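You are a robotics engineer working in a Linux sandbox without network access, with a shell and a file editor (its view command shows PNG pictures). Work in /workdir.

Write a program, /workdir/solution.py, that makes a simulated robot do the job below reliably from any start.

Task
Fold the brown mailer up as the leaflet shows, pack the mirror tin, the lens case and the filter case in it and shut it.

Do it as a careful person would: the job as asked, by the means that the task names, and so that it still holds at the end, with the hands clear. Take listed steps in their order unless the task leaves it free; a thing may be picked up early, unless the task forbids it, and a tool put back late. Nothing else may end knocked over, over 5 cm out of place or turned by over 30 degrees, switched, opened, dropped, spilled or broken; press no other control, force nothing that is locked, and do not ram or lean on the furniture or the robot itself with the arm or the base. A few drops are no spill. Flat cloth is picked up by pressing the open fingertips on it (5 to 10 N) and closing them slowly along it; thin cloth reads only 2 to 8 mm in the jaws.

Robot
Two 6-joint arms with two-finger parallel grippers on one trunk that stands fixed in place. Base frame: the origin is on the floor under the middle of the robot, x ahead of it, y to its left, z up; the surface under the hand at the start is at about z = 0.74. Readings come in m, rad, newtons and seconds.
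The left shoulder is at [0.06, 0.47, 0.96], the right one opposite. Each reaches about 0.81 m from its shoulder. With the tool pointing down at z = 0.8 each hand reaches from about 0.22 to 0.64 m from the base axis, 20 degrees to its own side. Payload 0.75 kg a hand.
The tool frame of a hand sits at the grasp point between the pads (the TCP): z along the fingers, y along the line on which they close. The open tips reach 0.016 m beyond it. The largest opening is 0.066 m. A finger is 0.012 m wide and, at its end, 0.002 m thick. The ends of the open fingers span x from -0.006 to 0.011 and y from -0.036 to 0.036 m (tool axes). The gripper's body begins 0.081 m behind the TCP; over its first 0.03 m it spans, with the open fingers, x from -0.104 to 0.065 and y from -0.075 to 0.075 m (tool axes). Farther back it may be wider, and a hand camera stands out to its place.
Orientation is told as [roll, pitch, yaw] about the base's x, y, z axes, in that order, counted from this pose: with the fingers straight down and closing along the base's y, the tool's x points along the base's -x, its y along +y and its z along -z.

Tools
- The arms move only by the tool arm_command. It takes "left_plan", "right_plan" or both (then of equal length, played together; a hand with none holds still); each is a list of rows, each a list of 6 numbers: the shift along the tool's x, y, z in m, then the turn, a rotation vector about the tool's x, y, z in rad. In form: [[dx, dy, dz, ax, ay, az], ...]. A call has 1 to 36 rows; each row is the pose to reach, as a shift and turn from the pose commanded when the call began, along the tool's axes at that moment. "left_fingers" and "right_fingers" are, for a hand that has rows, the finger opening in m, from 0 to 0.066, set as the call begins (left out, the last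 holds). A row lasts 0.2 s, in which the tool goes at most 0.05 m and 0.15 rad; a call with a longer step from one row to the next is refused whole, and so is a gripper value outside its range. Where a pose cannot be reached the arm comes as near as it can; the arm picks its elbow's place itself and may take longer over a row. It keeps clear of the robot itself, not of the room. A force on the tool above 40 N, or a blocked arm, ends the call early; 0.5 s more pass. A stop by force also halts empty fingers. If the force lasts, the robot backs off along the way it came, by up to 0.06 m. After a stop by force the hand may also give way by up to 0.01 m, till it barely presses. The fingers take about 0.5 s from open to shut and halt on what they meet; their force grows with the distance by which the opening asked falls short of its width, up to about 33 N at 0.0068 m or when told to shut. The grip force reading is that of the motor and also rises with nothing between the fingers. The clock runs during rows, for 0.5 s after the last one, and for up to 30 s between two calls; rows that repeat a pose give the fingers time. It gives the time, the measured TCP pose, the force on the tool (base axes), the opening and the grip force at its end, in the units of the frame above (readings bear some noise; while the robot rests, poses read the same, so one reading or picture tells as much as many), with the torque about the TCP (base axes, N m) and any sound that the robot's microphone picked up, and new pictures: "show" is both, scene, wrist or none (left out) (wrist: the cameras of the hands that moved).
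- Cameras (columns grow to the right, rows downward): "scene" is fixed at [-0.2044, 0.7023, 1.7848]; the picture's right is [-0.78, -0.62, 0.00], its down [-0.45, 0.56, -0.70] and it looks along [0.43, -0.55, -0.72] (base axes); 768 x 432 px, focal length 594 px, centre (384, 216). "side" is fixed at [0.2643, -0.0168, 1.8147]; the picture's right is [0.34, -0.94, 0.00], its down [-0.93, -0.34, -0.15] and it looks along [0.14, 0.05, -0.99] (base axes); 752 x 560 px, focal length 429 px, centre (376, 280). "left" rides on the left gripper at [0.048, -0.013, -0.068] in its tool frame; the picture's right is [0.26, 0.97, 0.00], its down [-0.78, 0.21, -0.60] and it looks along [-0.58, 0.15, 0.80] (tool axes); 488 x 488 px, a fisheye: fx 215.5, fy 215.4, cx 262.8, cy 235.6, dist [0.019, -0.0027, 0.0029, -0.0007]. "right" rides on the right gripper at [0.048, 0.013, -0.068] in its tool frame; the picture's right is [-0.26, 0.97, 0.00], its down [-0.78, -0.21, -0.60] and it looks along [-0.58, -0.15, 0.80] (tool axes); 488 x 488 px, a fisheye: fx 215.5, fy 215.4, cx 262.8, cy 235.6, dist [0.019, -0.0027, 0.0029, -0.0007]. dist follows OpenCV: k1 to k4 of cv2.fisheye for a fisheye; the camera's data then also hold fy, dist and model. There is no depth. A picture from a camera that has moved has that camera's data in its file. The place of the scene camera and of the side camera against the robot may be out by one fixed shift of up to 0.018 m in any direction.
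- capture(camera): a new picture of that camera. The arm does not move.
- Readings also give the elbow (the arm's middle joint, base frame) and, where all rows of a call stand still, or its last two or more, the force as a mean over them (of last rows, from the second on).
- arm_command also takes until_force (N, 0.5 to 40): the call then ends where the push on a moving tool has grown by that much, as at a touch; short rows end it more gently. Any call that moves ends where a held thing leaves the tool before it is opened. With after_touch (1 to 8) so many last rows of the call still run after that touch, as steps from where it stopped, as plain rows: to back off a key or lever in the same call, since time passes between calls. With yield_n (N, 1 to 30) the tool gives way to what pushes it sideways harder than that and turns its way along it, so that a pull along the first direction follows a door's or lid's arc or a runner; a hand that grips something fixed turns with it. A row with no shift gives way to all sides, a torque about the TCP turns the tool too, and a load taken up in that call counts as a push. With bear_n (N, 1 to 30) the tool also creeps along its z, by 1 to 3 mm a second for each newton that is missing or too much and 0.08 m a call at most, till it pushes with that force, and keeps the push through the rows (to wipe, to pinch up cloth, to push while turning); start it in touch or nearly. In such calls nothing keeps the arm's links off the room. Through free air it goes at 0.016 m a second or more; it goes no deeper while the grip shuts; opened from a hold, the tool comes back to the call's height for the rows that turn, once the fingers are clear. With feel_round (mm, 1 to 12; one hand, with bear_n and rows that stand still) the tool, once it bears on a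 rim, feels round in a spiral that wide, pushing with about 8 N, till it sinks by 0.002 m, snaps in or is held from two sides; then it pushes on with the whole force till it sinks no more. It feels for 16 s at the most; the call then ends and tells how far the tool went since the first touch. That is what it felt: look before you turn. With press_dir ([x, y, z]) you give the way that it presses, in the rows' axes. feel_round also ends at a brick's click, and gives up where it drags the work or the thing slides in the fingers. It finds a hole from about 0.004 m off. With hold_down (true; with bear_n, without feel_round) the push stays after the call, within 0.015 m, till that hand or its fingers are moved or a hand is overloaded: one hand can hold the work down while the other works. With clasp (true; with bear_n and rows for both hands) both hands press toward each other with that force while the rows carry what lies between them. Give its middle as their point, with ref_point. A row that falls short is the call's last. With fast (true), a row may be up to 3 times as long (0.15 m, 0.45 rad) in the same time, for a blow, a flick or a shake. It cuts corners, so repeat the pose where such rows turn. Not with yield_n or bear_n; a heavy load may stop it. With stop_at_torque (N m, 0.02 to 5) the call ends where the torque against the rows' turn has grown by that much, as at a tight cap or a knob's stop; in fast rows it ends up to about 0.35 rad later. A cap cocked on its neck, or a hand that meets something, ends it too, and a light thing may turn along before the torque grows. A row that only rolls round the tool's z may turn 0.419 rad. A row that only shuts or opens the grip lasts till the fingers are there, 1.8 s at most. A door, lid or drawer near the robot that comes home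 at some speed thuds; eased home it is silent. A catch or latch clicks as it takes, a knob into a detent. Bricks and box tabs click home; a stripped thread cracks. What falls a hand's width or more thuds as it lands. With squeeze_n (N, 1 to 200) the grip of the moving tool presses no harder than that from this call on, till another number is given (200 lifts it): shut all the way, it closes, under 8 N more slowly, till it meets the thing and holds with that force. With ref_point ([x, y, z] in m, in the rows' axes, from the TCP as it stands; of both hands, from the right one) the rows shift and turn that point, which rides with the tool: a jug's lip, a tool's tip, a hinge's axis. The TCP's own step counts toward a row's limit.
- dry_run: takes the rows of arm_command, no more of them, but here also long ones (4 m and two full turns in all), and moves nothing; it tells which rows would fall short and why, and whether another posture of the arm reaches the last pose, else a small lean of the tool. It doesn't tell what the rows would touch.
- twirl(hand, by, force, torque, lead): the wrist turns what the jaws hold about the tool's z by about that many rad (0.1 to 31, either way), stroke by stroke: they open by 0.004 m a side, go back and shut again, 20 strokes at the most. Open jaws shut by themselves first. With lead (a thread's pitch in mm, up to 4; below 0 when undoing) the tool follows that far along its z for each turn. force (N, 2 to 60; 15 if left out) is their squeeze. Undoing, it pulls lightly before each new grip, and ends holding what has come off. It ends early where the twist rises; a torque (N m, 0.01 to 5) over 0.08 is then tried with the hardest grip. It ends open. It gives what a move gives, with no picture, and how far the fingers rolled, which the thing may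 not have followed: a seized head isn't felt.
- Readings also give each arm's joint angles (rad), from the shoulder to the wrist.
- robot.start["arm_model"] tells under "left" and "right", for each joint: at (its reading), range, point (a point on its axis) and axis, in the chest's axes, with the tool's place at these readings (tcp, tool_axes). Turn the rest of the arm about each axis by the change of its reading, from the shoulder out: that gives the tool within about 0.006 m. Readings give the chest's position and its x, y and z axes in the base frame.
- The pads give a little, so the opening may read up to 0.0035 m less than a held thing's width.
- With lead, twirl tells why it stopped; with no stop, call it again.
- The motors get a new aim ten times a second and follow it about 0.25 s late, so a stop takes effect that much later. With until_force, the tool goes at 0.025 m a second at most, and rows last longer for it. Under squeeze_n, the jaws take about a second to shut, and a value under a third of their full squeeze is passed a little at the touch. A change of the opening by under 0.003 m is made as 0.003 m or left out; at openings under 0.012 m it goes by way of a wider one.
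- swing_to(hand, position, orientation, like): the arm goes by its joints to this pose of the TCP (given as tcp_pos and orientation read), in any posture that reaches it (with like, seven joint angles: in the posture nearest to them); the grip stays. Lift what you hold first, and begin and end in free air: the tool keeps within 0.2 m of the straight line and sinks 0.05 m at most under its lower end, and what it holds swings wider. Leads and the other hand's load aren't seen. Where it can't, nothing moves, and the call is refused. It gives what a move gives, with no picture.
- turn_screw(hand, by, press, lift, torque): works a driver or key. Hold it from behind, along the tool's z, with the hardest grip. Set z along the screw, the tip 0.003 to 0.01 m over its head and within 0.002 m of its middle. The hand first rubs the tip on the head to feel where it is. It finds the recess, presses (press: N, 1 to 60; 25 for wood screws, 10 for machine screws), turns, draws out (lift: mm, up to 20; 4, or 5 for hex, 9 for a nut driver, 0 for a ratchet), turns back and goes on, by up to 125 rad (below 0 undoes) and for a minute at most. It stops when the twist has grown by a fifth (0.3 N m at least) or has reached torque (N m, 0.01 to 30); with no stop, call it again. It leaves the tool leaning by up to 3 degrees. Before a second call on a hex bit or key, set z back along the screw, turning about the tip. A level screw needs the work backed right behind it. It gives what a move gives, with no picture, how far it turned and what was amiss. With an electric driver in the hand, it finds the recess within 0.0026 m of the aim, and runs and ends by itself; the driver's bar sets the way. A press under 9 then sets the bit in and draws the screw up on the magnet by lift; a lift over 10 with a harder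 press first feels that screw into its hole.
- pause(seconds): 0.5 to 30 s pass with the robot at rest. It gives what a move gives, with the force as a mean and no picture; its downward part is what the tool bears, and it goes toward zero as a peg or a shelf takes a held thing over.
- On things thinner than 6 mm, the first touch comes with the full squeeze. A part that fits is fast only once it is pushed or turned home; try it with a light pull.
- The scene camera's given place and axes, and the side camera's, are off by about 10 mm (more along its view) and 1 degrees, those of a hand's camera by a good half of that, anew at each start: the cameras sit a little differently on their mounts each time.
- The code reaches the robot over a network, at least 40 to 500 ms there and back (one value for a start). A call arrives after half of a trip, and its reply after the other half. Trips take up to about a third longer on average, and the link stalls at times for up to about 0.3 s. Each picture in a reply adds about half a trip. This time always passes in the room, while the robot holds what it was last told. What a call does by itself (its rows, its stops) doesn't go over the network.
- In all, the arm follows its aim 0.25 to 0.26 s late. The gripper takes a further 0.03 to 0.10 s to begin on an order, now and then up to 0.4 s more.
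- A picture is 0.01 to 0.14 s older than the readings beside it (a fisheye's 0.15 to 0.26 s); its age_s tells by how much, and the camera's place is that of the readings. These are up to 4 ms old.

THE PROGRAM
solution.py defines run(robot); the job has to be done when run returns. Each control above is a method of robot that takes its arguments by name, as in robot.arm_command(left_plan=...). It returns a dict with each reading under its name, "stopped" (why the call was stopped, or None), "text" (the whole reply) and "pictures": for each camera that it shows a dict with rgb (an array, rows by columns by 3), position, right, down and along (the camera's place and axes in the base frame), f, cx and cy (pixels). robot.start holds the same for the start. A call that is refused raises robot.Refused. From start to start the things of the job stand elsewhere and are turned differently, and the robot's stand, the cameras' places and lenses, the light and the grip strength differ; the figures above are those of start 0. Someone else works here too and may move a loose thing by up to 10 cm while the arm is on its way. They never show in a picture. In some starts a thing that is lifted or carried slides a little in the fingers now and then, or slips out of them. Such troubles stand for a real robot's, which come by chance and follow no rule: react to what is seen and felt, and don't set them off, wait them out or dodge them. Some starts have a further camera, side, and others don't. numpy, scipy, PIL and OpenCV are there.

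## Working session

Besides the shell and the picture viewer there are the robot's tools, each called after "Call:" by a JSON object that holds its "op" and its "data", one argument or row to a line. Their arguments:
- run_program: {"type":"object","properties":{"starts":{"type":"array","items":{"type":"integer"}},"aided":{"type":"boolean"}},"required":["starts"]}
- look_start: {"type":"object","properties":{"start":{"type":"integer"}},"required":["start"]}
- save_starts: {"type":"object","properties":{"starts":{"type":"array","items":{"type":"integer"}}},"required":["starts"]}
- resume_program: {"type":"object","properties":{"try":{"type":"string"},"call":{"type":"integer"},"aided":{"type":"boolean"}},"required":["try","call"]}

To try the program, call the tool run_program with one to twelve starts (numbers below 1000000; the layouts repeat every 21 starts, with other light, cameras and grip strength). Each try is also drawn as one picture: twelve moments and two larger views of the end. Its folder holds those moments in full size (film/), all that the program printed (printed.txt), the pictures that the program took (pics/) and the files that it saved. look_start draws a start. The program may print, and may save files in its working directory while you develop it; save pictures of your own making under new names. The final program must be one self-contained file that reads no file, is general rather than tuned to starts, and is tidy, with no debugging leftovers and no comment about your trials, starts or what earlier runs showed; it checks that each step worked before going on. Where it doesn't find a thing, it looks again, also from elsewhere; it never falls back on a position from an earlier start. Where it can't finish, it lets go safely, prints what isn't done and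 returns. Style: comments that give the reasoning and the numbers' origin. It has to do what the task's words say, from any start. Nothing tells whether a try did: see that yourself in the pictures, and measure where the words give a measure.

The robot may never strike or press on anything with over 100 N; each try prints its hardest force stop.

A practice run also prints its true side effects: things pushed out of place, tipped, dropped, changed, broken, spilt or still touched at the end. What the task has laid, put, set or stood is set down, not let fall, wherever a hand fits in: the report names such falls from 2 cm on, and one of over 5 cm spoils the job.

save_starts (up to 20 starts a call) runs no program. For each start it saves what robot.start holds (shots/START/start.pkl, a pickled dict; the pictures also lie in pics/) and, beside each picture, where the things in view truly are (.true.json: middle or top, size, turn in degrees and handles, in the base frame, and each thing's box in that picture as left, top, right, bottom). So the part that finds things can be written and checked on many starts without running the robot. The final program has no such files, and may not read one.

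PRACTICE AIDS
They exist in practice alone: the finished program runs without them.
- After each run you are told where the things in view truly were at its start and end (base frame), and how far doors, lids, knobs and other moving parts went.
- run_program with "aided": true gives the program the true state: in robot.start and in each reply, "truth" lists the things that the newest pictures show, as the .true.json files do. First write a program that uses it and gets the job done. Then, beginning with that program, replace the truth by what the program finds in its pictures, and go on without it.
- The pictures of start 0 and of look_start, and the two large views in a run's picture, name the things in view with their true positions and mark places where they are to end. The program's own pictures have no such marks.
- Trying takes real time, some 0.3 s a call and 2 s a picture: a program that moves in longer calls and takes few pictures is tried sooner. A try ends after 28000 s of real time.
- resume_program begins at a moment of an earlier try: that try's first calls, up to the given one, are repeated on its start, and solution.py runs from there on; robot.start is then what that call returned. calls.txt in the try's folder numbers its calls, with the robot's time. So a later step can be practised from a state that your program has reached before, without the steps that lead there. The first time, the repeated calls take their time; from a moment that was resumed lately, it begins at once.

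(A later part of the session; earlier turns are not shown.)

```bash
cd /workdir && cat src/h_job.py && cat build.py
```

```text
# ----------------------------------------------------------------------------------------------------------- the job

# The flat blank lies near the robot so that its lid clears the leaflet. With the back wall up it moves out, to give
# the hands room between the front wall and the robot's stand.
FLAT_SPOT, WORK_SPOT = spot(315., 0.), spot(390., 0.)
WORK_ZONE = 345.        # to either side: the side wall's edge, an open hand beyond it and half a thing

HOME = (170, 0, 135), aim(0, 50)        # each camera looks at the mailer from its side
PROFILE = (118, -100, 70), aim(-80, 70)         # and along a side wall, which shows its strips and the back ear
OVERVIEW = (230, 0, 230), aim(0, 65)
OUTLOOKS = [((480, 0, 260), aim(0, 80)), ((330, 120, 260), aim(-30, 75)), ((330, -60, 260), aim(0, 85, 60))]
# Poses round the blank that turn each joint far enough to tell its offset from the others.
TOUR = [((150, 0, 130), aim(0, 50)), ((150, 0, 100), aim(0, 28)), ((120, 20, 120), aim(0, 45, 90)),
        ((60, 20, 130), aim(0, 85, 90)), ((50, 0, 130), aim(0, 80)), ((60, -10, 130), rot_x(10) @ aim(0, 85, -90))]
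ROUNDS = 'right', 'right', 'left', 'left', 'right', 'left'      # the hand that folds, attempt by attempt


def in_reach(points):
    return (points[..., 0] > 190) & (points[..., 0] < 680) & (points[..., 1] > -520)


class Job:
    def __init__(self, robot):
        self.rig = Rig(robot)
        self.mailer, self.spot = None, FLAT_SPOT
        self.things = {}            # name: x, y and turn, as last seen on the table
        self.packed = {}            # name: x and y in the mailer's frame
        self.sightings, self.places = [], []
        self.profiles = False       # whether each look takes in the side walls' profiles as well
        self.slack = 2              # how far astray the mailer may lie for the next step

    # ---- finding out where things are

    def pictures(self, plans):
        self.rig.move(plans, dict.fromkeys(plans, OPEN), travel=True, hold=2, show='wrist')
        return [View(self.rig.arms[hand], self.rig.last) for hand in plans]

    def pictures_from(self, pose, place=WORK_SPOT):
        return self.pictures({hand: Side(self.rig, hand, place).tip(*pose) for hand in HANDS})

    def survey(self, views=()):
        """Finds the flat blank, calibrates the arms on it and finds the things. Gives the views of the table."""
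        for outlook in OUTLOOKS:
            views = [*views, *self.pictures_from(outlook), *self.pictures_from(OVERVIEW)]
            self.mailer = find_blank(views)
            tour = self.calibrate() if self.mailer else None
            if tour:
                break
            views = []
        else:
            raise Trouble('the flat blank is not to be seen')
        views += tour
        for view in views:
            view.locate()
        for name in THINGS:
            self.search(name, views)
        return views

    def calibrate(self):
        """Each hand in turn looks at the flat blank from all round. Gives the views, or None if they disagree."""
        views = []
        for hand in HANDS:
            y = min(self.mailer['y'], 20) if hand == 'right' else max(self.mailer['y'], -20)
            side = Side(self.rig, hand, spot(np.clip(self.mailer['x'], 330, 400), y))
            for pose in TOUR:
                views += self.pictures({hand: side.tip(*pose)})
            side.go(side.tip(*OVERVIEW), travel=True)
        arms, places = self.rig.arms, self.places + [[self.mailer[key] for key in PLACE]]
        before = {hand: (arm.offsets, arm.mount) for hand, arm in arms.items()}
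        mounts = {hand: fit_mount([view for view in views if view.arm.hand == hand]) for hand in HANDS}
        if not self.sightings:
            for hand in HANDS:
                arms[hand].mount = mounts[hand][0]
        for reaches in ((30, 30, 20, 12, 6, 3), (12, 6, 3, 3)):
            turn, origin, sightings = rot_z(self.mailer['yaw']), A([self.mailer['x'], self.mailer['y'], TABLE]), []
            for view in views:
                view.locate()
                _, ((p, R),), share = fit_mailer([view], self.mailer, {}, (20, 4), reaches)
                if share > .7:
                    sightings.append((view, len(self.places), (turn.T @ (p - origin), turn.T @ R)))
            if min(sum(view.arm.hand == hand for view, _, _ in sightings) for hand in HANDS) < 3:
                break
            places, misses = calibrate(arms, mounts, self.sightings + sightings, places)
            self.mailer = flat_mailer(*places[-1])
        else:
            if np.percentile(misses, 75) < 5:
                self.sightings, self.places = self.sightings + sightings, places.tolist()
                for hand in HANDS:
                    self.rig.take_over(hand)
                return views
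        for hand, arm in arms.items():
            arm.offsets, arm.mount = before[hand]
        return None

    def search(self, name, views=()):
        """Finds a thing on the table in these views, or else in new ones from elsewhere."""
        for pose in (None, *OUTLOOKS, OVERVIEW) if views else (*OUTLOOKS, OVERVIEW):
            views = [*views, *(self.pictures_from(pose) if pose else ())]
            self.things[name] = find_thing(name, views, in_reach)
            if self.things[name] is not None:
                return
        del self.things[name]
        raise Trouble(f'the {name} is not to be seen')

    def look(self, changes):
        """Follows the mailer through a step; if it is not where it should be, searches for it."""
        x, y = pivot(dict(self.mailer, **changes))
        place, found = spot(np.clip(x - 35, 315, 430), np.clip(y, -60, 60)), []
        for hand, arm in self.rig.arms.items():
            if not arm.sure:
                side = Side(self.rig, hand, place)
                side.go(side.tip(*HOME), OPEN, travel=True)
                self.rig.swing(hand, side.tip(*HOME))
        for pose, far in ((HOME, False), (HOME, True), (OVERVIEW, True), (OUTLOOKS[1], True)):
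            views = self.pictures_from(pose, place)
            found.append((*follow_mailer(views, self.mailer, changes, far), views))
            mailer, share, views = max(found, key=lambda fit: fit[1])
            if share > .8:
                break
        if share < .65:
            raise Trouble('the mailer is not to be seen')
        if self.profiles and self.astray(mailer) < 2.5:
            place = {key: mailer[key] for key in PLACE}
            closer, share = follow_mailer(views + self.profile_pictures(place), dict(self.mailer, **place),
                                          dict(changes, **place))
            mailer = closer if share > .65 else mailer
        self.mailer = mailer

    def profile_pictures(self, place):
        sides, over = [Side(self.rig, hand, place) for hand in HANDS], ((150, -100, 135), aim(-55, 70))
        views = self.pictures({side.hand: [side.tip(*over), side.tip(*PROFILE)] for side in sides})
        self.rig.move({side.hand: [side.tip(*over), side.tip(*HOME)] for side in sides}, travel=True)
        return views

    def look_inside(self):
        side = Side(self.rig, 'left' if self.mailer['y'] > 0 else 'right', self.mailer)
        view, = self.pictures({side.hand: side.tip([0, -20, 130], aim(0, 90, -90))})
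        side.go(side.tip([170, -20, 135], aim(0, 80, -70)), travel=True)
        mailer, (view.pose,), _ = fit_mailer([view], self.mailer, dict(x=4, y=4, yaw=1, lid=3), (1.5, .4), (10, 6, 3, 3))
        found = {name: find_thing(name, [view], lambda p: np.all(abs(in_frame(mailer, p)) < [68, 34], -1), packed=True)
                 for name in THINGS}
        self.packed = {name: in_frame(mailer, thing[:2]) for name, thing in found.items() if thing is not None}

    # ---- taking a step

    def attempt(self, step, hand):
        """Takes a step, and looks what has come of it. If it is cut short, the hands let go first."""
        try:
            changes = step(Side(self.rig, hand, self.mailer), Side(self.rig, OTHER[hand], self.mailer), self.mailer)
            self.rig.effort, self.slack = 1., 2
        except Trouble as trouble:
            print(f'A step was broken off: {trouble}.')
            changes, self.slack = {}, 1
            self.rig.let_go(hand)
        self.look(changes)

    def astray(self, mailer):
        """How far the mailer is off its spot, in units of 12 mm and 3 degrees."""
        return max(np.linalg.norm(pivot(self.spot) - pivot(mailer)) / 12, abs(wrap(self.spot['yaw'] - mailer['yaw'])) / 3)

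    def centre(self):
        """Brings the mailer to its spot if it has strayed from there, turning it by up to 50 degrees at a stroke."""
        for slack in (self.slack, *[1] * 7, 2, 2, 3):
            mailer = self.mailer
            if self.astray(mailer) < slack or mailer['tuck'] > 25:      # the folded flap is in the hand's way
                return
            away, turn = np.linalg.norm(pivot(self.spot) - pivot(mailer)), wrap(self.spot['yaw'] - mailer['yaw'])
            turn = 0 if away > 50 and abs(turn) > 20 else turn / np.ceil(abs(turn) / 50 + 1e-6)
            goal = about(pivot(self.spot), mailer['yaw'] + turn)
            if max(mailer[hand + ' outer'] for hand in HANDS) > 8 and mailer['front'] > 60:
                step = partial(carry, goal)
            else:
                flat = max(mailer[name] for name in HINGES) < 6
                step = partial(drag, goal, HANDLES if flat else both_halves([(125, 0)]))
            self.attempt(step, 'right' if turn < 0 else 'left')
        raise Trouble('the mailer does not come to its spot')

    def fold(self, step, hand):
        self.centre()
        self.attempt(step, hand)

    def repeat(self, step, hands, done):
        for hand in hands:
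            if not done():
                self.fold(step, hand)
        if not done():
            raise Trouble('the card does not stay folded')

    # ---- handling the things

    @contextmanager
    def carrying(self, grip):
        """Looks at a thing from right above and picks it up. If the way on fails, the thing is put back."""
        name = grip.name
        if name not in self.things:
            self.search(name)
        hand = 'left' if self.things[name][1] > 0 else 'right'
        for _ in range(7):
            before = self.things.pop(name)
            side = grip.frame(self.rig, hand, before)
            if side is None:
                self.things[name] = draw_nearer(self.rig, hand, before)
                continue
            view, = self.pictures({hand: grip.pose(side, 0, 0, 90)})
            thing = find_thing(name, [view], lambda p: np.linalg.norm(p - before[:2], axis=-1) < 150)
            if thing is None:
                self.search(name)
                continue
            self.things[name], side = thing, grip.frame(self.rig, hand, thing)
            if side and np.linalg.norm(thing[:2] - before[:2]) < 25:
                break
        else:
            raise Trouble(f'the {name} cannot be got at')
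        side.go(grip.pose(side, 0, 0, 50), travel=True)
        side.go(grip.pose(side, 0, 0, 0), step=15, hold=1)
        side.go(grip.pose(side, 0, 0, 0), 0, hold=4, squeeze_n=200)
        grip.check(side)
        try:
            side.go(grip.pose(side, 0, 0, LOW), hold=1)
            grip.check(side)
            yield hand
        except Trouble:
            self.rig.take_over(hand)
            p, R = self.rig.pose(hand)
            if self.rig.opening(hand) > 10:
                side.go([(A([*p[:2], TABLE + HIGH + 30]), R), grip.pose(side, 0, 0, HIGH)], travel=True)
                grip.set_down(side)
            raise

    def needed_room(self, plan):
        """How far each cell lies outside what the blank sweeps on its way to its spot and what the hands work in."""
        way, (x, y, _) = pivot(FLAT_SPOT) - pivot(self.mailer), np.moveaxis(plan.points, -1, 0)
        swept = np.linalg.norm(plan.points[..., :2] - pivot(FLAT_SPOT), axis=2) < SWEEP
        for u in np.linspace(0, 1, 5):
            moved = dict(self.mailer, x=self.mailer['x'] + way[0] * u, y=self.mailer['y'] + way[1] * u)
            swept |= footprint(moved, plan.cell, swept.shape) > 0
        return np.min([clearance(~swept, plan) - 45, abs(y) - WORK_ZONE, x - 280], 0)

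    def parking_place(self, name, hand, plan):
        """The nearest place on bare table that is not needed and leaves an open hand room."""
        bare = plan.mean(lambda warm, rosy, light: (abs(warm) < .12) & (abs(rosy) < .12) & (abs(light) < .45)) > .5
        x, y, _ = np.moveaxis(plan.points, -1, 0)
        for other, thing in self.things.items():
            bare[np.hypot(x - thing[0], y - thing[1]) < (48 if other == name else 36)] = other == name
        bare |= footprint(self.mailer, plan.cell, bare.shape) > 0
        room, thing = clearance(cv2.medianBlur(bare.astype(np.uint8), 3), plan), self.things[name]
        cost = np.hypot(x - thing[0], y - thing[1]) + np.hypot(x - 380, abs(y) - 380) + 20 * np.maximum(85 - room, 0)
        cost[(self.needed_room(plan) < 15) | (y * MIRROR[hand] > 0) | (x > 540) | (abs(y) > 590)] = np.inf
        return plan.points[np.unravel_index(cost.argmin(), cost.shape)][:2]

    def park(self, name, plan, F, G, mailer):
        """Leaves a thing out of the way with its length along x, as it is taken for packing."""
        grip = Grip(name)
        with self.carrying(grip) as hand:
            place = self.parking_place(name, hand, plan)
            side = grip.frame(self.rig, hand, [*place, 0])
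            if side is None:
                raise Trouble(f'there is no place for the {name}')
            side.go(grip.pose(side, 0, 0, LOW), travel=True)
            grip.check(side)
        grip.set_down(side)
        self.things[name] = A([*place, 0.])
        return {}

    def put_in(self, name, F, G, mailer):
        """Sets a thing down in the middle of the widest free stretch, as far as that leaves the fingers room.

        The first two lie toward the lid. The filter case is held by its near end, where the fingers pass them.
        """
        grip, y = (Grip(name, 3, 14), -2) if name == 'filter case' else (Grip(name, 22), 16)
        taken = sorted((x - THINGS[other][1] / 2, x + THINGS[other][1] / 2) for other, (x, _) in self.packed.items())
        gaps = np.reshape([-PACKING_END[name], *np.ravel(taken), PACKING_END[name]], (-1, 2))
        middle = np.clip(max(gaps, key=np.diff).mean(), -24, 24) if taken else -24
        with self.carrying(grip) as hand:
            side, x = Side(self.rig, hand, mailer), middle * MIRROR[hand]
            side.go([grip.pose(side, 215, -10, LOW), grip.pose(side, 175, -10, HIGH)], travel=True)
            grip.check(side)
            side.go([grip.pose(side, 120, -10, HIGH), grip.pose(side, x, y, HIGH)], travel=True)
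            for shift in (0, 4, -4, 8, -8, 0):      # a hand that stays high has the thing on a neighbour's edge
                side.go(grip.pose(side, x + shift, y, 27), step=14)
                grip.check(side)
                side.go(grip.pose(side, x + shift, y, CARD), step=10, hold=1)
                if side.where()[2] < CARD + Grip.HEIGHT + 6:
                    break
        side.go(grip.pose(side, x + shift, y, CARD), grip.width + 6, hold=2)
        side.go([grip.pose(side, x + shift, y, 35), grip.pose(side, x, y, 85)], step=15)
        side.go(grip.pose(side, 170, -10, 110), travel=True)
        return {}

    # ---- the stages

    def lay_out(self):
        """Clears the middle of the table and lays the blank square there. The second round sees it from nearer by."""
        views = [] if self.mailer else [View(arm, self.rig.robot.start) for arm in self.rig.arms.values()]
        for hand in HANDS:
            self.rig.swing(hand, Side(self.rig, hand, WORK_SPOT).tip(*OVERVIEW))
        for first_views in (views, ()):
            plan = Plan(self.survey(first_views), 5, 0)
            self.look({})
            for name in list(THINGS) * 3:
                if name not in self.things:
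                    self.search(name)
                column, row = np.round(plan.cell(self.things[name])).astype(int)
                if self.needed_room(plan)[row, column] < 0:
                    self.attempt(partial(self.park, name, plan), 'left')
            self.centre()

    def back_wall(self):
        for hand in ROUNDS:
            if self.mailer['back'] < 12:
                self.fold(crease_wing, hand)
            if self.mailer['back'] < 28 and max(self.mailer[hand + ' wing'] + 5, self.mailer['back']) > 12:
                self.fold(lift_back, hand)
            if self.mailer['back'] >= 28:
                self.fold(fold_back, hand)
            if self.mailer['back'] > 72:
                self.spot = WORK_SPOT
                return
        raise Trouble('the back wall does not stand')

    def front_wall(self):
        for hand in ROUNDS:
            if self.mailer['front'] < 16:
                self.fold(crease_front, hand)
            if 7 < self.mailer['front'] < 28:
                self.fold(lift_front, hand)
            if self.mailer['front'] >= 28:
                self.fold(fold_front, hand)
            if self.mailer['front'] > 72:
                return
        raise Trouble('the front wall does not stand')

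    def ears(self):
        self.profiles = True
        for hand, wall in product(ROUNDS[1:3], ('front', 'back')):
            self.repeat(partial(fold_ear, wall), [hand] * 4, lambda: self.mailer[f'{hand} {wall} ear'] > 70)

    def side_walls(self):
        for hand in ROUNDS[:4]:
            if self.mailer['lid'] > 3 or self.mailer[hand + ' wing'] > 7:
                self.fold(lean_lid, hand)
        for hand in ROUNDS[1:3]:
            def angle(strip):
                return self.mailer[f'{hand} {strip}']

            clicks = self.rig.clicks
            for _ in range(3):
                if angle('outer') < 8:
                    self.fold(crease_side, hand)
                if angle('outer') < 25 and sum(map(angle, STRIPS)) > 9:
                    self.fold(lift_side, hand)
                if angle('outer') >= 25:
                    self.fold(roll_side if angle('outer') < 80 else lock_side, hand)
                if angle('outer') >= 80:
                    self.fold(seat_side, hand)
                if angle('outer') >= 80 and self.rig.clicks > clicks:
                    break
            if angle('outer') < 80:
                raise Trouble(f'the {hand} wall does not lock')
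        self.profiles = False

    def pack(self):
        """The fingers need 30 mm beside a thing, so the first two are set down short of their ends and pushed there."""
        for name in 'mirror tin', 'lens case', 'filter case':
            for _ in range(6):
                if name not in self.packed:
                    self.fold(partial(self.put_in, name), 'left')
                elif name != 'filter case' and self.may_push(name):
                    self.fold(partial(push_to_end, name, self.packed[name]), 'left' if self.packed[name][0] > 0 else 'right')
                else:
                    break
                self.look_inside()
        if len(self.packed) < len(THINGS):
            raise Trouble(f'only these are seen in the mailer: {", ".join(self.packed)}')

    def may_push(self, name):
        """Whether a packed thing lies short of its end, with its half of the mailer to itself."""
        x = self.packed[name][0]
        return abs(x) + THINGS[name][1] / 2 < PACKING_END[name] - 7 and all(
            other * np.sign(x) < abs(x) - 65 for key, (other, _) in self.packed.items() if key != name)

    def flaps(self):
        for hand in ROUNDS[1:3]:
            self.repeat(fold_wing, [hand] * 4, lambda: self.mailer[hand + ' wing'] > 84)
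        self.repeat(fold_tuck, ROUNDS[2:], lambda: self.mailer['tuck'] > 38)

    def lid(self):
        for hand in ROUNDS[3:]:
            if lid_angle(self.mailer) > 12 and not tucked(self.mailer):
                self.fold(fold_tuck, hand)
            self.fold(shut_lid, hand)
            if lid_angle(self.mailer) > 87:
                return
        raise Trouble('the lid does not stay shut')

    def work(self, stages):
        """Each stage goes by what it sees, so one that was held up can be taken again. Gives those not done."""
        for setbacks in range(3):
            try:
                if setbacks and self.mailer:
                    self.look({})
                while stages:
                    stages[0][1](self)
                    stages = stages[1:]
                break
            except Trouble as trouble:
                print(f'Held up at {stages[0][0]}: {trouble}.')
                self.rig.let_go('left')
        return [name for name, _ in stages]


def clearance(free, plan):
    """For each cell, the distance to the nearest one that is not free."""
    return cv2.distanceTransform(free.astype(np.uint8), cv2.DIST_L2, 5) * plan.step


STAGES = [('laying the blank out', Job.lay_out), ('the back wall', Job.back_wall), ('the front wall', Job.front_wall),
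          ('the ears', Job.ears), ('the side walls', Job.side_walls), ('packing', Job.pack),
          ('the wings and the tuck flap', Job.flaps), ('shutting the lid', Job.lid)]


def run(robot):
    not_done = Job(robot).work(STAGES)
    print(f'Not done: {", ".join(not_done)}.' if not_done else 'The mailer is folded, packed and shut.')
import sys,glob
# build.py -> final program;  build.py exp1 [run:call ...] -> with the development harness
parts=[open(f).read().rstrip('\n') for f in sorted(glob.glob('/workdir/src/[a-y]_*.py'))]
if len(sys.argv)>1:
    res={int(a.split(':')[0].split('start')[1]):'/workdir/runs/%s/state_%03d.pkl'%(a.split(':')[0],int(a.split(':')[1])) for a in sys.argv[2:]}
    parts+=[open('/workdir/src/z_dev.py').read(),'RESUME=%r'%res,open('/workdir/src/z_%s.py'%sys.argv[1]).read()]
open('/workdir/solution.py','w').write('\n\n\n'.join(parts).rstrip('\n')+'\n')
```

```bash
cd /workdir && cat src/a_head.py src/b_arm.py src/z_dev.py src/z_exp1.py
```

```text
"""Folds a roll-end mailer from its flat blank, packs three things in it and shuts it.

The hands' cameras do all the seeing. The flat blank first serves as a calibration target for both arms; after that a
hinged model of the mailer is fitted to a pair of pictures before and after each step, which tells where the mailer is
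and whether the step took. Lengths are in mm, forces in N and angles in degrees; only joint angles and rotation
vectors are in rad.
"""
import re
from contextlib import contextmanager, suppress
from functools import partial
from itertools import product

import cv2
import numpy as np
from scipy.optimize import least_squares
from scipy.spatial.transform import Rotation

A = np.array
HANDS = ('left', 'right')
OTHER = {'left': 'right', 'right': 'left'}
UP = A([0., 0., 1.])
TABLE = 740.        # height of the surface under the hands, from the robot's description


class Trouble(Exception):
    """A step cannot go on as planned."""


# ---------------------------------------------------------------------------------------------------------- geometry

def cs(angle):
    return np.cos(np.radians(angle)), np.sin(np.radians(angle))


def wrap(angle):
    return (angle + 180) % 360 - 180


def heading(v):
    return np.degrees(np.arctan2(v[1], v[0]))


def rot_x(angle):
    c, s = cs(angle)
    return A([[1, 0, 0], [0, c, -s], [0, s, c]])


def rot_y(angle):
    c, s = cs(angle)
    return A([[c, 0, s], [0, 1, 0], [-s, 0, c]])


def rot_z(angle):
    c, s = cs(angle)
    return A([[c, -s, 0], [s, c, 0], [0, 0, 1]])


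def rot(vector):
    return cv2.Rodrigues(A(vector, float))[0]


def rot_vector(R):
    return Rotation.from_matrix(R).as_rotvec()


def unit(v):
    return v / np.linalg.norm(v, axis=-1, keepdims=True)


# -------------------------------------------------------------------------------------------------------------- arms

# Shoulders, links and joint ranges as the robot's arm model gives them. The two arms are mirror images.
SHOULDER = {'left': A([60., 470., 960.]), 'right': A([60., -470., 960.])}
MIRROR = {'left': -1., 'right': 1.}
UPPER_ARM, UPPER_ARM_BEND, FOREARM, WRIST_TO_TCP = 305.85, 11.218, 300., 200.
JOINT_LOW = A([-3.054, -1.815, .035, -3.054, -1.83, -3.054])
JOINT_HIGH = A([3.054, 1.2217, 3.1067, 3.054, 2.199, 3.054])
FLANGE = A([[0., 0, 1], [0, 1, 0], [-1, 0, 0]])
DOWN = np.diag([-1., 1., -1.])      # the tool's axes at roll = pitch = yaw = 0
OPEN = 66.
STIFFNESS = A([160., 250, 250, 100, 150, 100]) * 1000       # N mm of torque for each rad that a joint lags


def chain(hand, q):
    """The TCP's place, the tool's axes, and a point on and the direction of each joint's axis."""
    m, d, shoulder = MIRROR[hand], np.degrees(q), SHOULDER[hand]
    waist = rot_z(m * d[0])
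    elbow = shoulder + waist @ rot_y(d[1] + UPPER_ARM_BEND) @ [0, 0, UPPER_ARM]
    forearm = waist @ rot_y(d[1] + d[2] - 90)
    wrist = elbow + forearm[:, 0] * FOREARM
    rolled = forearm @ rot_x(m * d[3])
    flange = rolled @ rot_y(d[4]) @ rot_x(m * d[5])
    return (wrist + flange[:, 0] * WRIST_TO_TCP, flange @ FLANGE, A([shoulder, shoulder, elbow, wrist, wrist, wrist]),
            A([m * UP, waist[:, 1], waist[:, 1], m * forearm[:, 0], rolled[:, 1], m * flange[:, 0]]))


def forward(hand, q):
    return chain(hand, q)[:2]


def jacobian(hand, q, back=0.):
    """How each joint moves the point that lies so far behind the TCP."""
    p, R, points, axes = chain(hand, q)
    return np.cross(axes, p - back * R[:, 2] - points).T


def inverse(hand, p, R):
    """Joint angles with the elbow up and the wrist bent down, or None out of reach."""
    m, d = MIRROR[hand], p - R[:, 2] * WRIST_TO_TCP - SHOULDER[hand]
    span = np.linalg.norm(d)
    if span > UPPER_ARM + FOREARM:
        return None
    rise = np.arctan2(d[2], np.hypot(d[0], d[1]))
    at_shoulder = np.arccos((UPPER_ARM ** 2 + span ** 2 - FOREARM ** 2) / (2 * UPPER_ARM * span))
    at_wrist = np.arccos((FOREARM ** 2 + span ** 2 - UPPER_ARM ** 2) / (2 * FOREARM * span))
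    lean, pitch = np.pi / 2 - rise - at_shoulder - np.radians(UPPER_ARM_BEND), at_wrist - rise
    M = (rot_z(heading(d)) @ rot_y(np.degrees(pitch))).T @ R @ FLANGE.T
    return A([m * np.radians(heading(d)), lean, pitch - lean + np.pi / 2, m * np.arctan2(M[1, 0], -M[2, 0]),
              np.arccos(np.clip(M[0, 0], -1, 1)), m * np.arctan2(M[0, 1], M[0, 2])])


def feasible(hand, poses):
    """All within reach, with room to the joints' ends and away from the straight wrist and the straight elbow."""
    angles = [inverse(hand, *pose[:2]) for pose in poses]
    return all(q is not None and q[4] > .28 and q[2] > .35 and np.all((q > JOINT_LOW + .1) & (q < JOINT_HIGH - .1))
               for q in angles)


class Arm:
    """What is known about one arm."""

    def __init__(self, hand):
        self.hand = hand
        self.offsets = np.zeros(6)      # true joint angles less their readings
        self.mount = np.zeros(6)        # the camera's shift and turn from its told place on the hand
        self.droop = np.zeros(6)        # the part of each joint's lag that is learnt in free air
        self.command = None             # the pose last commanded, from which the next rows count
        self.goal = None                # the true pose last aimed at
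        self.push = np.zeros(3)         # the force last asked of the fingertips
        self.sure = False               # whether the commanded pose is known exactly

    def slack(self, q):
        """Middle and half width of each joint's lag. Both grow with the joint's lever on the hand's weight."""
        lever = jacobian(self.hand, q, back=130)[2] / 1000
        middle = A([0, 0, .33, 0, 0, 0]) - A([0, 3., 0, 6.5, 5.3, 0]) * lever
        return self.droop + np.radians(middle), np.radians([.17, .3 + 1.8 * abs(lever[1]), .45, .25, .27, .25])


class Rig:
    """Moves the true fingertips along waypoints (place, axes[, push]).

    The joints are soft and have friction, so each commanded joint leads by its slack in the way that it is going,
    and by the give that makes the wanted push.
    """

    def __init__(self, robot):
        self.robot, self.last = robot, robot.start
        self.arms = {hand: Arm(hand) for hand in HANDS}
        self.clicks = 0
        self.effort = 1.        # scales all pushes

    def call(self, name, **arguments):
        try:
            self.last = getattr(self.robot, name)(**arguments)
        except self.robot.Refused as refusal:
            raise Trouble(f'the robot refused a move ({refusal})')
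        self.clicks += bool(re.search(r'heard:.*click', self.last['text']))
        return self.last

    def joints(self, hand):
        return np.delete(A(self.last[hand + '_joint angles']), 2)       # the third reading is no joint

    def pose(self, hand):
        return forward(hand, self.joints(hand) + self.arms[hand].offsets)

    def opening(self, hand):
        return self.last[hand + '_grip_width'] * 1000

    def take_over(self, hand):
        """Makes the next move start from where the hand has got to."""
        self.arms[hand].goal, self.arms[hand].push = self.pose(hand), np.zeros(3)

    def swing(self, hand, pose):
        """Goes to a pose by the robot's own planner; from there on the commanded pose is known exactly."""
        arm = self.arms[hand]
        q = inverse(hand, *pose[:2]) - arm.offsets
        p, R = forward(hand, q)
        self.call('swing_to', hand=hand, position=(p / 1000).tolist(), like=np.insert(q, 2, 0).tolist(),
                  orientation=Rotation.from_matrix(R @ DOWN).as_euler('xyz').tolist())
        arm.command, arm.goal, arm.push, arm.sure = (p, R), pose[:2], np.zeros(3), True

    def legs(self, hand, waypoints, step, turn, travel):
        """For each waypoint, the true joint angles as a function of 0..1, and the number of rows that it needs."""
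        def solve(p, R):
            q = inverse(hand, p, R)
            if q is None:
                raise Trouble(f'a pose is out of the {hand} reach')
            return q

        def leg(p0, R0, p1, R1):
            q0, q1, turning = solve(p0, R0), solve(p1, R1), rot_vector(R0.T @ R1)

            def wrist_by_joints(u):
                q = q0 + (q1 - q0) * u
                for _ in range(4):
                    q[:3] += np.linalg.solve(jacobian(hand, q)[:, :3], p0 + (p1 - p0) * u - forward(hand, q)[0])
                return q

            return wrist_by_joints if travel else lambda u: solve(p0 + (p1 - p0) * u, R0 @ rot(turning * u))

        poses = [self.arms[hand].goal] + [w[:2] for w in waypoints]
        out = []
        for a, b in zip(poses, poses[1:]):
            path = leg(*a, *b)
            shift, angle = np.sum(strides([forward(hand, path(u)) for u in np.linspace(0, 1, 5)]), 0)
            out.append((path, max(1, int(np.ceil(max(shift / step, np.degrees(angle) / turn) - 1e-6)))))
        return out

    def commands(self, hand, waypoints, legs, counts):
        """The joint angles to command, row by row, beginning with the present command."""
        arm, q = self.arms[hand], self.joints(hand)
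        rows = [inverse(hand, *arm.command)]
        middle, half = arm.slack(q)
        way = np.clip((rows[0] + middle - q) / half, -1, 1)
        for waypoint, (path, _), count in zip(waypoints, legs, counts):
            before, arm.push = arm.push, waypoint[2] if len(waypoint) > 2 else np.zeros(3)
            for u in np.arange(1, count + 1) / count:
                aim_q = path(u) - arm.offsets
                way = np.clip(way + (aim_q - q) / np.radians(.06), -1, 1)       # turns over within the readings' step
                q = aim_q
                middle, half = arm.slack(q)
                give = jacobian(hand, q).T @ (before + (arm.push - before) * u) * self.effort / STIFFNESS
                rows.append(q - middle + half * way + give)
        arm.goal = waypoints[-1][:2]
        return rows, way

    def move(self, plans, fingers=None, step=20., turn=7., hold=0, travel=False, **options):
        """plans: a waypoint or a list of them for each hand. step and turn bound a row of 0.2 s; hold adds rows at rest.

        travel goes through free air at nearly the top speed, and turns the wrist by its joints, so that they neither
        pass their ends nor straighten.
        """
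        plans = {hand: plan if isinstance(plan, list) else [plan] for hand, plan in plans.items()}
        if travel:
            step, turn = 45., 8.
        legs = {hand: self.legs(hand, plan, step, turn, travel) for hand, plan in plans.items()}
        counts = np.max([[count for _, count in legs[hand]] for hand in plans], 0)
        angles, ways, rows = {}, {}, {hand: [] for hand in plans}
        for hand in plans:
            angles[hand], ways[hand] = self.commands(hand, plans[hand], legs[hand], counts)
        steps = np.max([strides([forward(hand, q) for q in angles[hand]]) for hand in plans], 0)
        for i, (shift, angle) in enumerate(steps):
            parts = max(1, int(np.ceil(max(shift / 47, angle / .142))))     # a row may have 50 mm and 0.15 rad
            for hand in plans:
                a, b = angles[hand][i:i + 2]
                rows[hand] += [forward(hand, a + (b - a) * (k + 1) / parts) for k in range(parts)]
        for hand, width in (fingers or {}).items():
            options[hand + '_fingers'] = float(width) / 1000
        self.play({hand: poses + poses[-1:] * hold for hand, poses in rows.items()}, options)
        if travel:
            for hand in plans:
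                arm = self.arms[hand]
                error = self.joints(hand) + arm.offsets - inverse(hand, *arm.goal)
                arm.droop += .35 * np.clip(error, -.01, .01) * (abs(ways[hand]) > .99)

    def play(self, rows, options):
        """Sends the poses in calls of 36 rows at most."""
        while any(rows.values()):
            total = len(next(iter(rows.values())))
            count = min(36, total)
            arguments = {key: value for key, value in options.items() if key != 'show' or count == total}
            for hand, poses in rows.items():
                p0, R0 = self.arms[hand].command
                arguments[hand + '_plan'] = [np.r_[R0.T @ (p - p0) / 1000, rot_vector(R0.T @ R)].tolist()
                                             for p, R in poses[:count]]
            reply = self.call('arm_command', **arguments)
            stopped = reply['stopped'] or ('a row fell short' if 'out of reach' in reply['text'] else None)
            if not stopped:
                for hand, poses in rows.items():
                    self.arms[hand].command, rows[hand] = poses[count - 1], poses[count:]
                continue
            # After a stop the rows of both arms count from where they stand, less most of their sag.
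            rows = {hand: rows.get(hand, [arm.command] * total) for hand, arm in self.arms.items()}
            for hand, arm in self.arms.items():
                q = self.joints(hand)
                arm.command, arm.sure = forward(hand, q - .7 * arm.slack(q)[0]), False
            if 'held thing' not in stopped:
                self.effort *= .9 if 'force' in stopped else 1
                raise Trouble('a hand met too much force' if 'force' in stopped else 'a hand did not get to its place')
            # Card that brushes past both pads counts as a lost load too. So the move goes on; its step checks later.
            row = re.search(r'row (\d+)', stopped)
            for hand, arm in self.arms.items():
                rest = rows[hand][min(int(row.group(1)) if row else count, count) - 1:]
                (p0, R0), (p1, R1) = arm.command, rest[0]
                rows[hand] = [(p0 + (p1 - p0) * u, R0 @ rot(rot_vector(R0.T @ R1) * u)) for u in (1 / 3, 2 / 3)] + rest

    def let_go(self, first):
        """Each hand opens, and leaves along its fingers and then toward its own side, as far as it gets."""
        for hand in first, OTHER[first]:
            self.take_over(hand)
            here = self.arms[hand].goal
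            p, R = backed(here, 65)
            with suppress(Trouble):
                self.move({hand: here}, {hand: OPEN}, hold=3, squeeze_n=200)
                self.move({hand: [(p, R), (p + [0, -70 * MIRROR[hand], 30], R)]}, step=15)
            self.take_over(hand)


def strides(poses):
    """Shift and turn from each pose to the next."""
    return A([(np.linalg.norm(b[0] - a[0]), np.linalg.norm(rot_vector(a[1].T @ b[1])))
              for a, b in zip(poses, poses[1:])])


def aim(azimuth, elevation, roll=0.):
    """Tool axes with the wrist toward that azimuth and so high over the table. At roll 0 the fisheye is beneath."""
    (ca, sa), (ce, se) = cs(azimuth), cs(elevation)
    x, z = A([se * ca, se * sa, -ce]), -A([ce * ca, ce * sa, se])
    return np.column_stack([x, np.cross(z, x), z]) @ rot_z(roll)


class Side:
    """One hand in a frame on the table: x toward that hand's own side, y toward the lid, z up from the table.

    The mailer is symmetric, so one set of waypoints serves both hands.
    """

    def __init__(self, rig, hand, place):
        self.rig, self.hand = rig, hand
        self.anchor(place)

    def anchor(self, place):
        self.origin = A([place['x'], place['y'], TABLE])
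        self.axes = rot_z(place['yaw']) @ np.diag([MIRROR[self.hand], 1, 1])

    def tip(self, p, R, off=0., push=(0., 0., 0.)):
        """The waypoint that puts a fingertip's middle at p; off is how far that tip lies along the tool's y."""
        tcp = A(p, float) - R @ [3.6, off, 16]
        return self.origin + self.axes @ tcp, self.axes @ R @ np.diag([1, MIRROR[self.hand], 1]), self.axes @ push

    def where(self, off=0.):
        p, R = self.rig.pose(self.hand)
        return self.axes.T @ (p + R @ [3.6, off * MIRROR[self.hand], 16] - self.origin)

    def go(self, plan, fingers=None, **options):
        self.rig.move({self.hand: plan}, None if fingers is None else {self.hand: fingers}, **options)


def backed(waypoint, back, up=0.):
    """The same pose drawn back along the fingers, and lifted."""
    return waypoint[0] - waypoint[1][:, 2] * back + UP * up, waypoint[1]


# ---- development only
import pickle, time, traceback, os
np.set_printoptions(precision=2, suppress=True, linewidth=200)
NAMES={'front':'front wall','back':'back wall','lid':'lid','tuck':'tuck flap'}
for _h in HANDS:
    for _a,_b in (('front ear','front ear'),('back ear','back ear'),('wing','lid wing'),('outer','outer wall'),('top','wall top'),('inner','inner wall')): NAMES[f'{_h} {_a}']=f'{_h} {_b}'
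SHORT={n:''.join(w[0] for w in n.split()) for n in HINGES}
class Dev:
    T={}; calls=0; n=0; log=[]; fresh=set(); tag=''; views=[]; shares=[]; stage=0; score=0
def note(*a):
    with open('log.txt','a') as f: print(*a,file=f)
def absorb(r):
    t=r.get('truth')
    if t is None: return
    for x in (t['things'] if isinstance(t,dict) else t):
        n=x['name'].replace('brown mailer ',''); Dev.T[n]=x; Dev.fresh.add(n)
def true_mailer():
    if 'brown mailer' not in Dev.T: return None
    m=Dev.T['brown mailer']; s=flat_mailer(m['centre'][0]*1e3,m['centre'][1]*1e3,m['yaw'])
    for n,t in NAMES.items():
        if t in Dev.T: s[n]=float(Dev.T[t]['now'])
    return s
def true_thing(name):
    t=Dev.T.get(name); return A([t['centre'][0]*1e3,t['centre'][1]*1e3,t['yaw']]) if t else np.zeros(3)
def brief(s,stale=False): return '%.0f %.0f %.0f '%(s['x'],s['y'],s['yaw'])+' '.join('%s%.0f%s'%(SHORT[n],s[n],'?' if stale and NAMES[n] not in Dev.fresh else '') for n in HINGES if abs(s[n])>2.5)
def freeze(v): return dict(hand=v.arm.hand,lens=v.lens,q=v.q,opening=v.opening,offsets=v.arm.offsets,mount=v.arm.mount)
def thaw(d,arm=None):
    if arm is None: arm=Arm(d['hand']); arm.offsets,arm.mount=d['offsets'],d['mount']
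    h=d['hand']; return View(arm,{'pictures':{h:d['lens']},h+'_joint angles':np.insert(d['q'],2,0),h+'_grip_width':d['opening']/1e3})
def keep(kind,views,**k):
    pickle.dump(dict(views=[freeze(v) for v in views],T=dict(Dev.T),fresh=set(Dev.fresh),truth=true_mailer(),call=Dev.calls,**k),open('%s_%03d.pkl'%(kind,Dev.calls),'wb'))
_call=Rig.call
def call(self,name,**k):
    try: r=_call(self,name,**k)
    except Trouble as t: note('REFUSED',t); raise
    Dev.calls+=1; absorb(r)
    fr=[f for f in traceback.extract_stack() if f.name not in('call','play','move','go','<module>','wrapper','pictures','pictures_from')][-1]
    Dev.log.append(dict(n=Dev.calls,where='%s:%d'%(fr.name,fr.lineno),t=r['time_s'],stopped=r['stopped'],heard=re.findall(r'heard:.*',r['text']),
        **{h:dict(q=self.joints(h),off=self.arms[h].offsets,goal=self.arms[h].goal,push=self.arms[h].push,F=r[h+'_wrist_force'],M=r[h+'_torque'],w=self.opening(h),moved=h+'_plan' in k) for h in HANDS},truth=true_mailer()))
    if r['stopped'] or 'out of reach' in r['text']: note('  STOP',Dev.calls,Dev.log[-1]['where'],str(r['stopped'] or re.findall('.*out of reach.*',r['text']))[:130])
    if any('click' not in h for h in Dev.log[-1]['heard']): note('  HEARD',Dev.calls,Dev.log[-1]['where'],Dev.log[-1]['heard'])
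    return r
Rig.call=call
def film(rig):
    if Dev.T:
        for cam in ('scene','side'):
            try: absorb(rig.robot.capture(camera=cam)); Dev.calls+=1
            except rig.robot.Refused: pass
def checkpoint(job):
    pickle.dump(dict(arms={h:a.__dict__ for h,a in job.rig.arms.items()},job={k:v for k,v in job.__dict__.items() if k not in('rig','sightings')},T=Dev.T,calls=Dev.calls,stage=Dev.stage),open('state_%03d.pkl'%Dev.calls,'wb'))
    pickle.dump(Dev.log,open('trace.pkl','wb'))
_follow=follow_mailer
def follow_mailer(views,*a):
    r=_follow(views,*a); Dev.views+=views; Dev.shares.append(round(float(r[1]),2)); return r
_best=Plan.best
def best(s,sc):
    r=_best(s,sc); Dev.score=r[3]; return r
Plan.best=best
_look=Job.look
def look(self,changes):
    Dev.fresh=set(); Dev.views=[]; Dev.shares=[]; before=dict(self.mailer)
    try: _look(self,changes)
    finally:
        film(self.rig); t,m=true_mailer(),self.mailer; keep('look',Dev.views,before=before,changes=changes,fit=m,step=Dev.tag); checkpoint(self)
        Dev.shares=[s for s in Dev.shares if s<.93]; err=' '.join('%s%+.0f'%(SHORT[n],m[n]-t[n]) for n in HINGES if abs(m[n]-t[n])>4 and NAMES[n] in Dev.fresh) if t else ''
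        note(Dev.calls,'%.0fs'%self.rig.last['time_s'],Dev.tag,brief(t or m),'|',' '.join('%.0f'%wrap(m[k]-t[k]) for k in PLACE) if t else '',err,*Dev.shares)
Job.look=look
_attempt=Job.attempt
def attempt(self,step,hand):
    Dev.tag=getattr(step,'func',step).__name__+' '+hand[0]
    def logged(*a):
        try: return step(*a)
        except Trouble as t: note('  TROUBLE',Dev.calls,t,[f.name for f in traceback.extract_tb(t.__traceback__)][1:4]); raise
    _attempt(self,logged,hand)
Job.attempt=attempt
_find=find_thing
def find_thing(name,views,allowed,packed=False):
    r=_find(name,views,allowed,packed)
    if not packed:
        if len(views)==1: keep('hover',views,name=name)
        note('  %s%d'%(name[:4],len(views)),None if r is None else (r-true_thing(name)*[1,1,0 if not Dev.T else 1]).round().tolist(),'%.2f'%Dev.score)
    elif name=='mirror tin': keep('inside',views)
    return r
_calibrate=calibrate
def calibrate(arms,mounts,sightings,places):
    r=_calibrate(arms,mounts,sightings,places); Dev.cal='%d %.1f %.1f'%(len(sightings),np.median(r[1]),r[1].max()); return r
_survey=Job.survey
def survey(self,views=()):
    V=_survey(self,views); keep('survey',V); Dev.tag='survey '+Dev.cal; return V
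Job.survey=survey
_inside=Job.look_inside
def look_inside(self):
    _inside(self); m=true_mailer(); checkpoint(self)
    note('  inside',{n[:4]:p.round().tolist() for n,p in self.packed.items()},[(n[:4],*(rot_z(-m['yaw'])@(A(Dev.T[n]['centre'])*1e3-[m['x'],m['y'],740])).round().tolist(),round(wrap(Dev.T[n]['yaw']-m['yaw']))) for n in self.packed] if m else '')
Job.look_inside=look_inside
def staged(i,f):
    def g(job):
        Dev.stage=i
        try: f(job)
        except Trouble as t: note('HELD UP',t,Dev.calls); raise
    return g
def run(robot):
    job=Job(robot); absorb(robot.start); number=int(os.getcwd().split('start')[-1])
    if number in RESUME:
        d=pickle.load(open(RESUME[number],'rb'))
        for h in HANDS: job.rig.arms[h].__dict__.update(d['arms'][h])
        job.__dict__.update(d['job']); Dev.T=d['T']; Dev.calls=d['calls']; Dev.stage=d['stage']
        if os.path.exists('/workdir/hook.py'): exec(open('/workdir/hook.py').read(),dict(globals(),job=job,number=number))
    try: print('left',job.work([(n,staged(i,f)) for i,(n,f) in enumerate(STAGES)][Dev.stage:]),job.rig.last['time_s'])
    finally: pickle.dump(Dev.log,open('trace.pkl','wb'))
```

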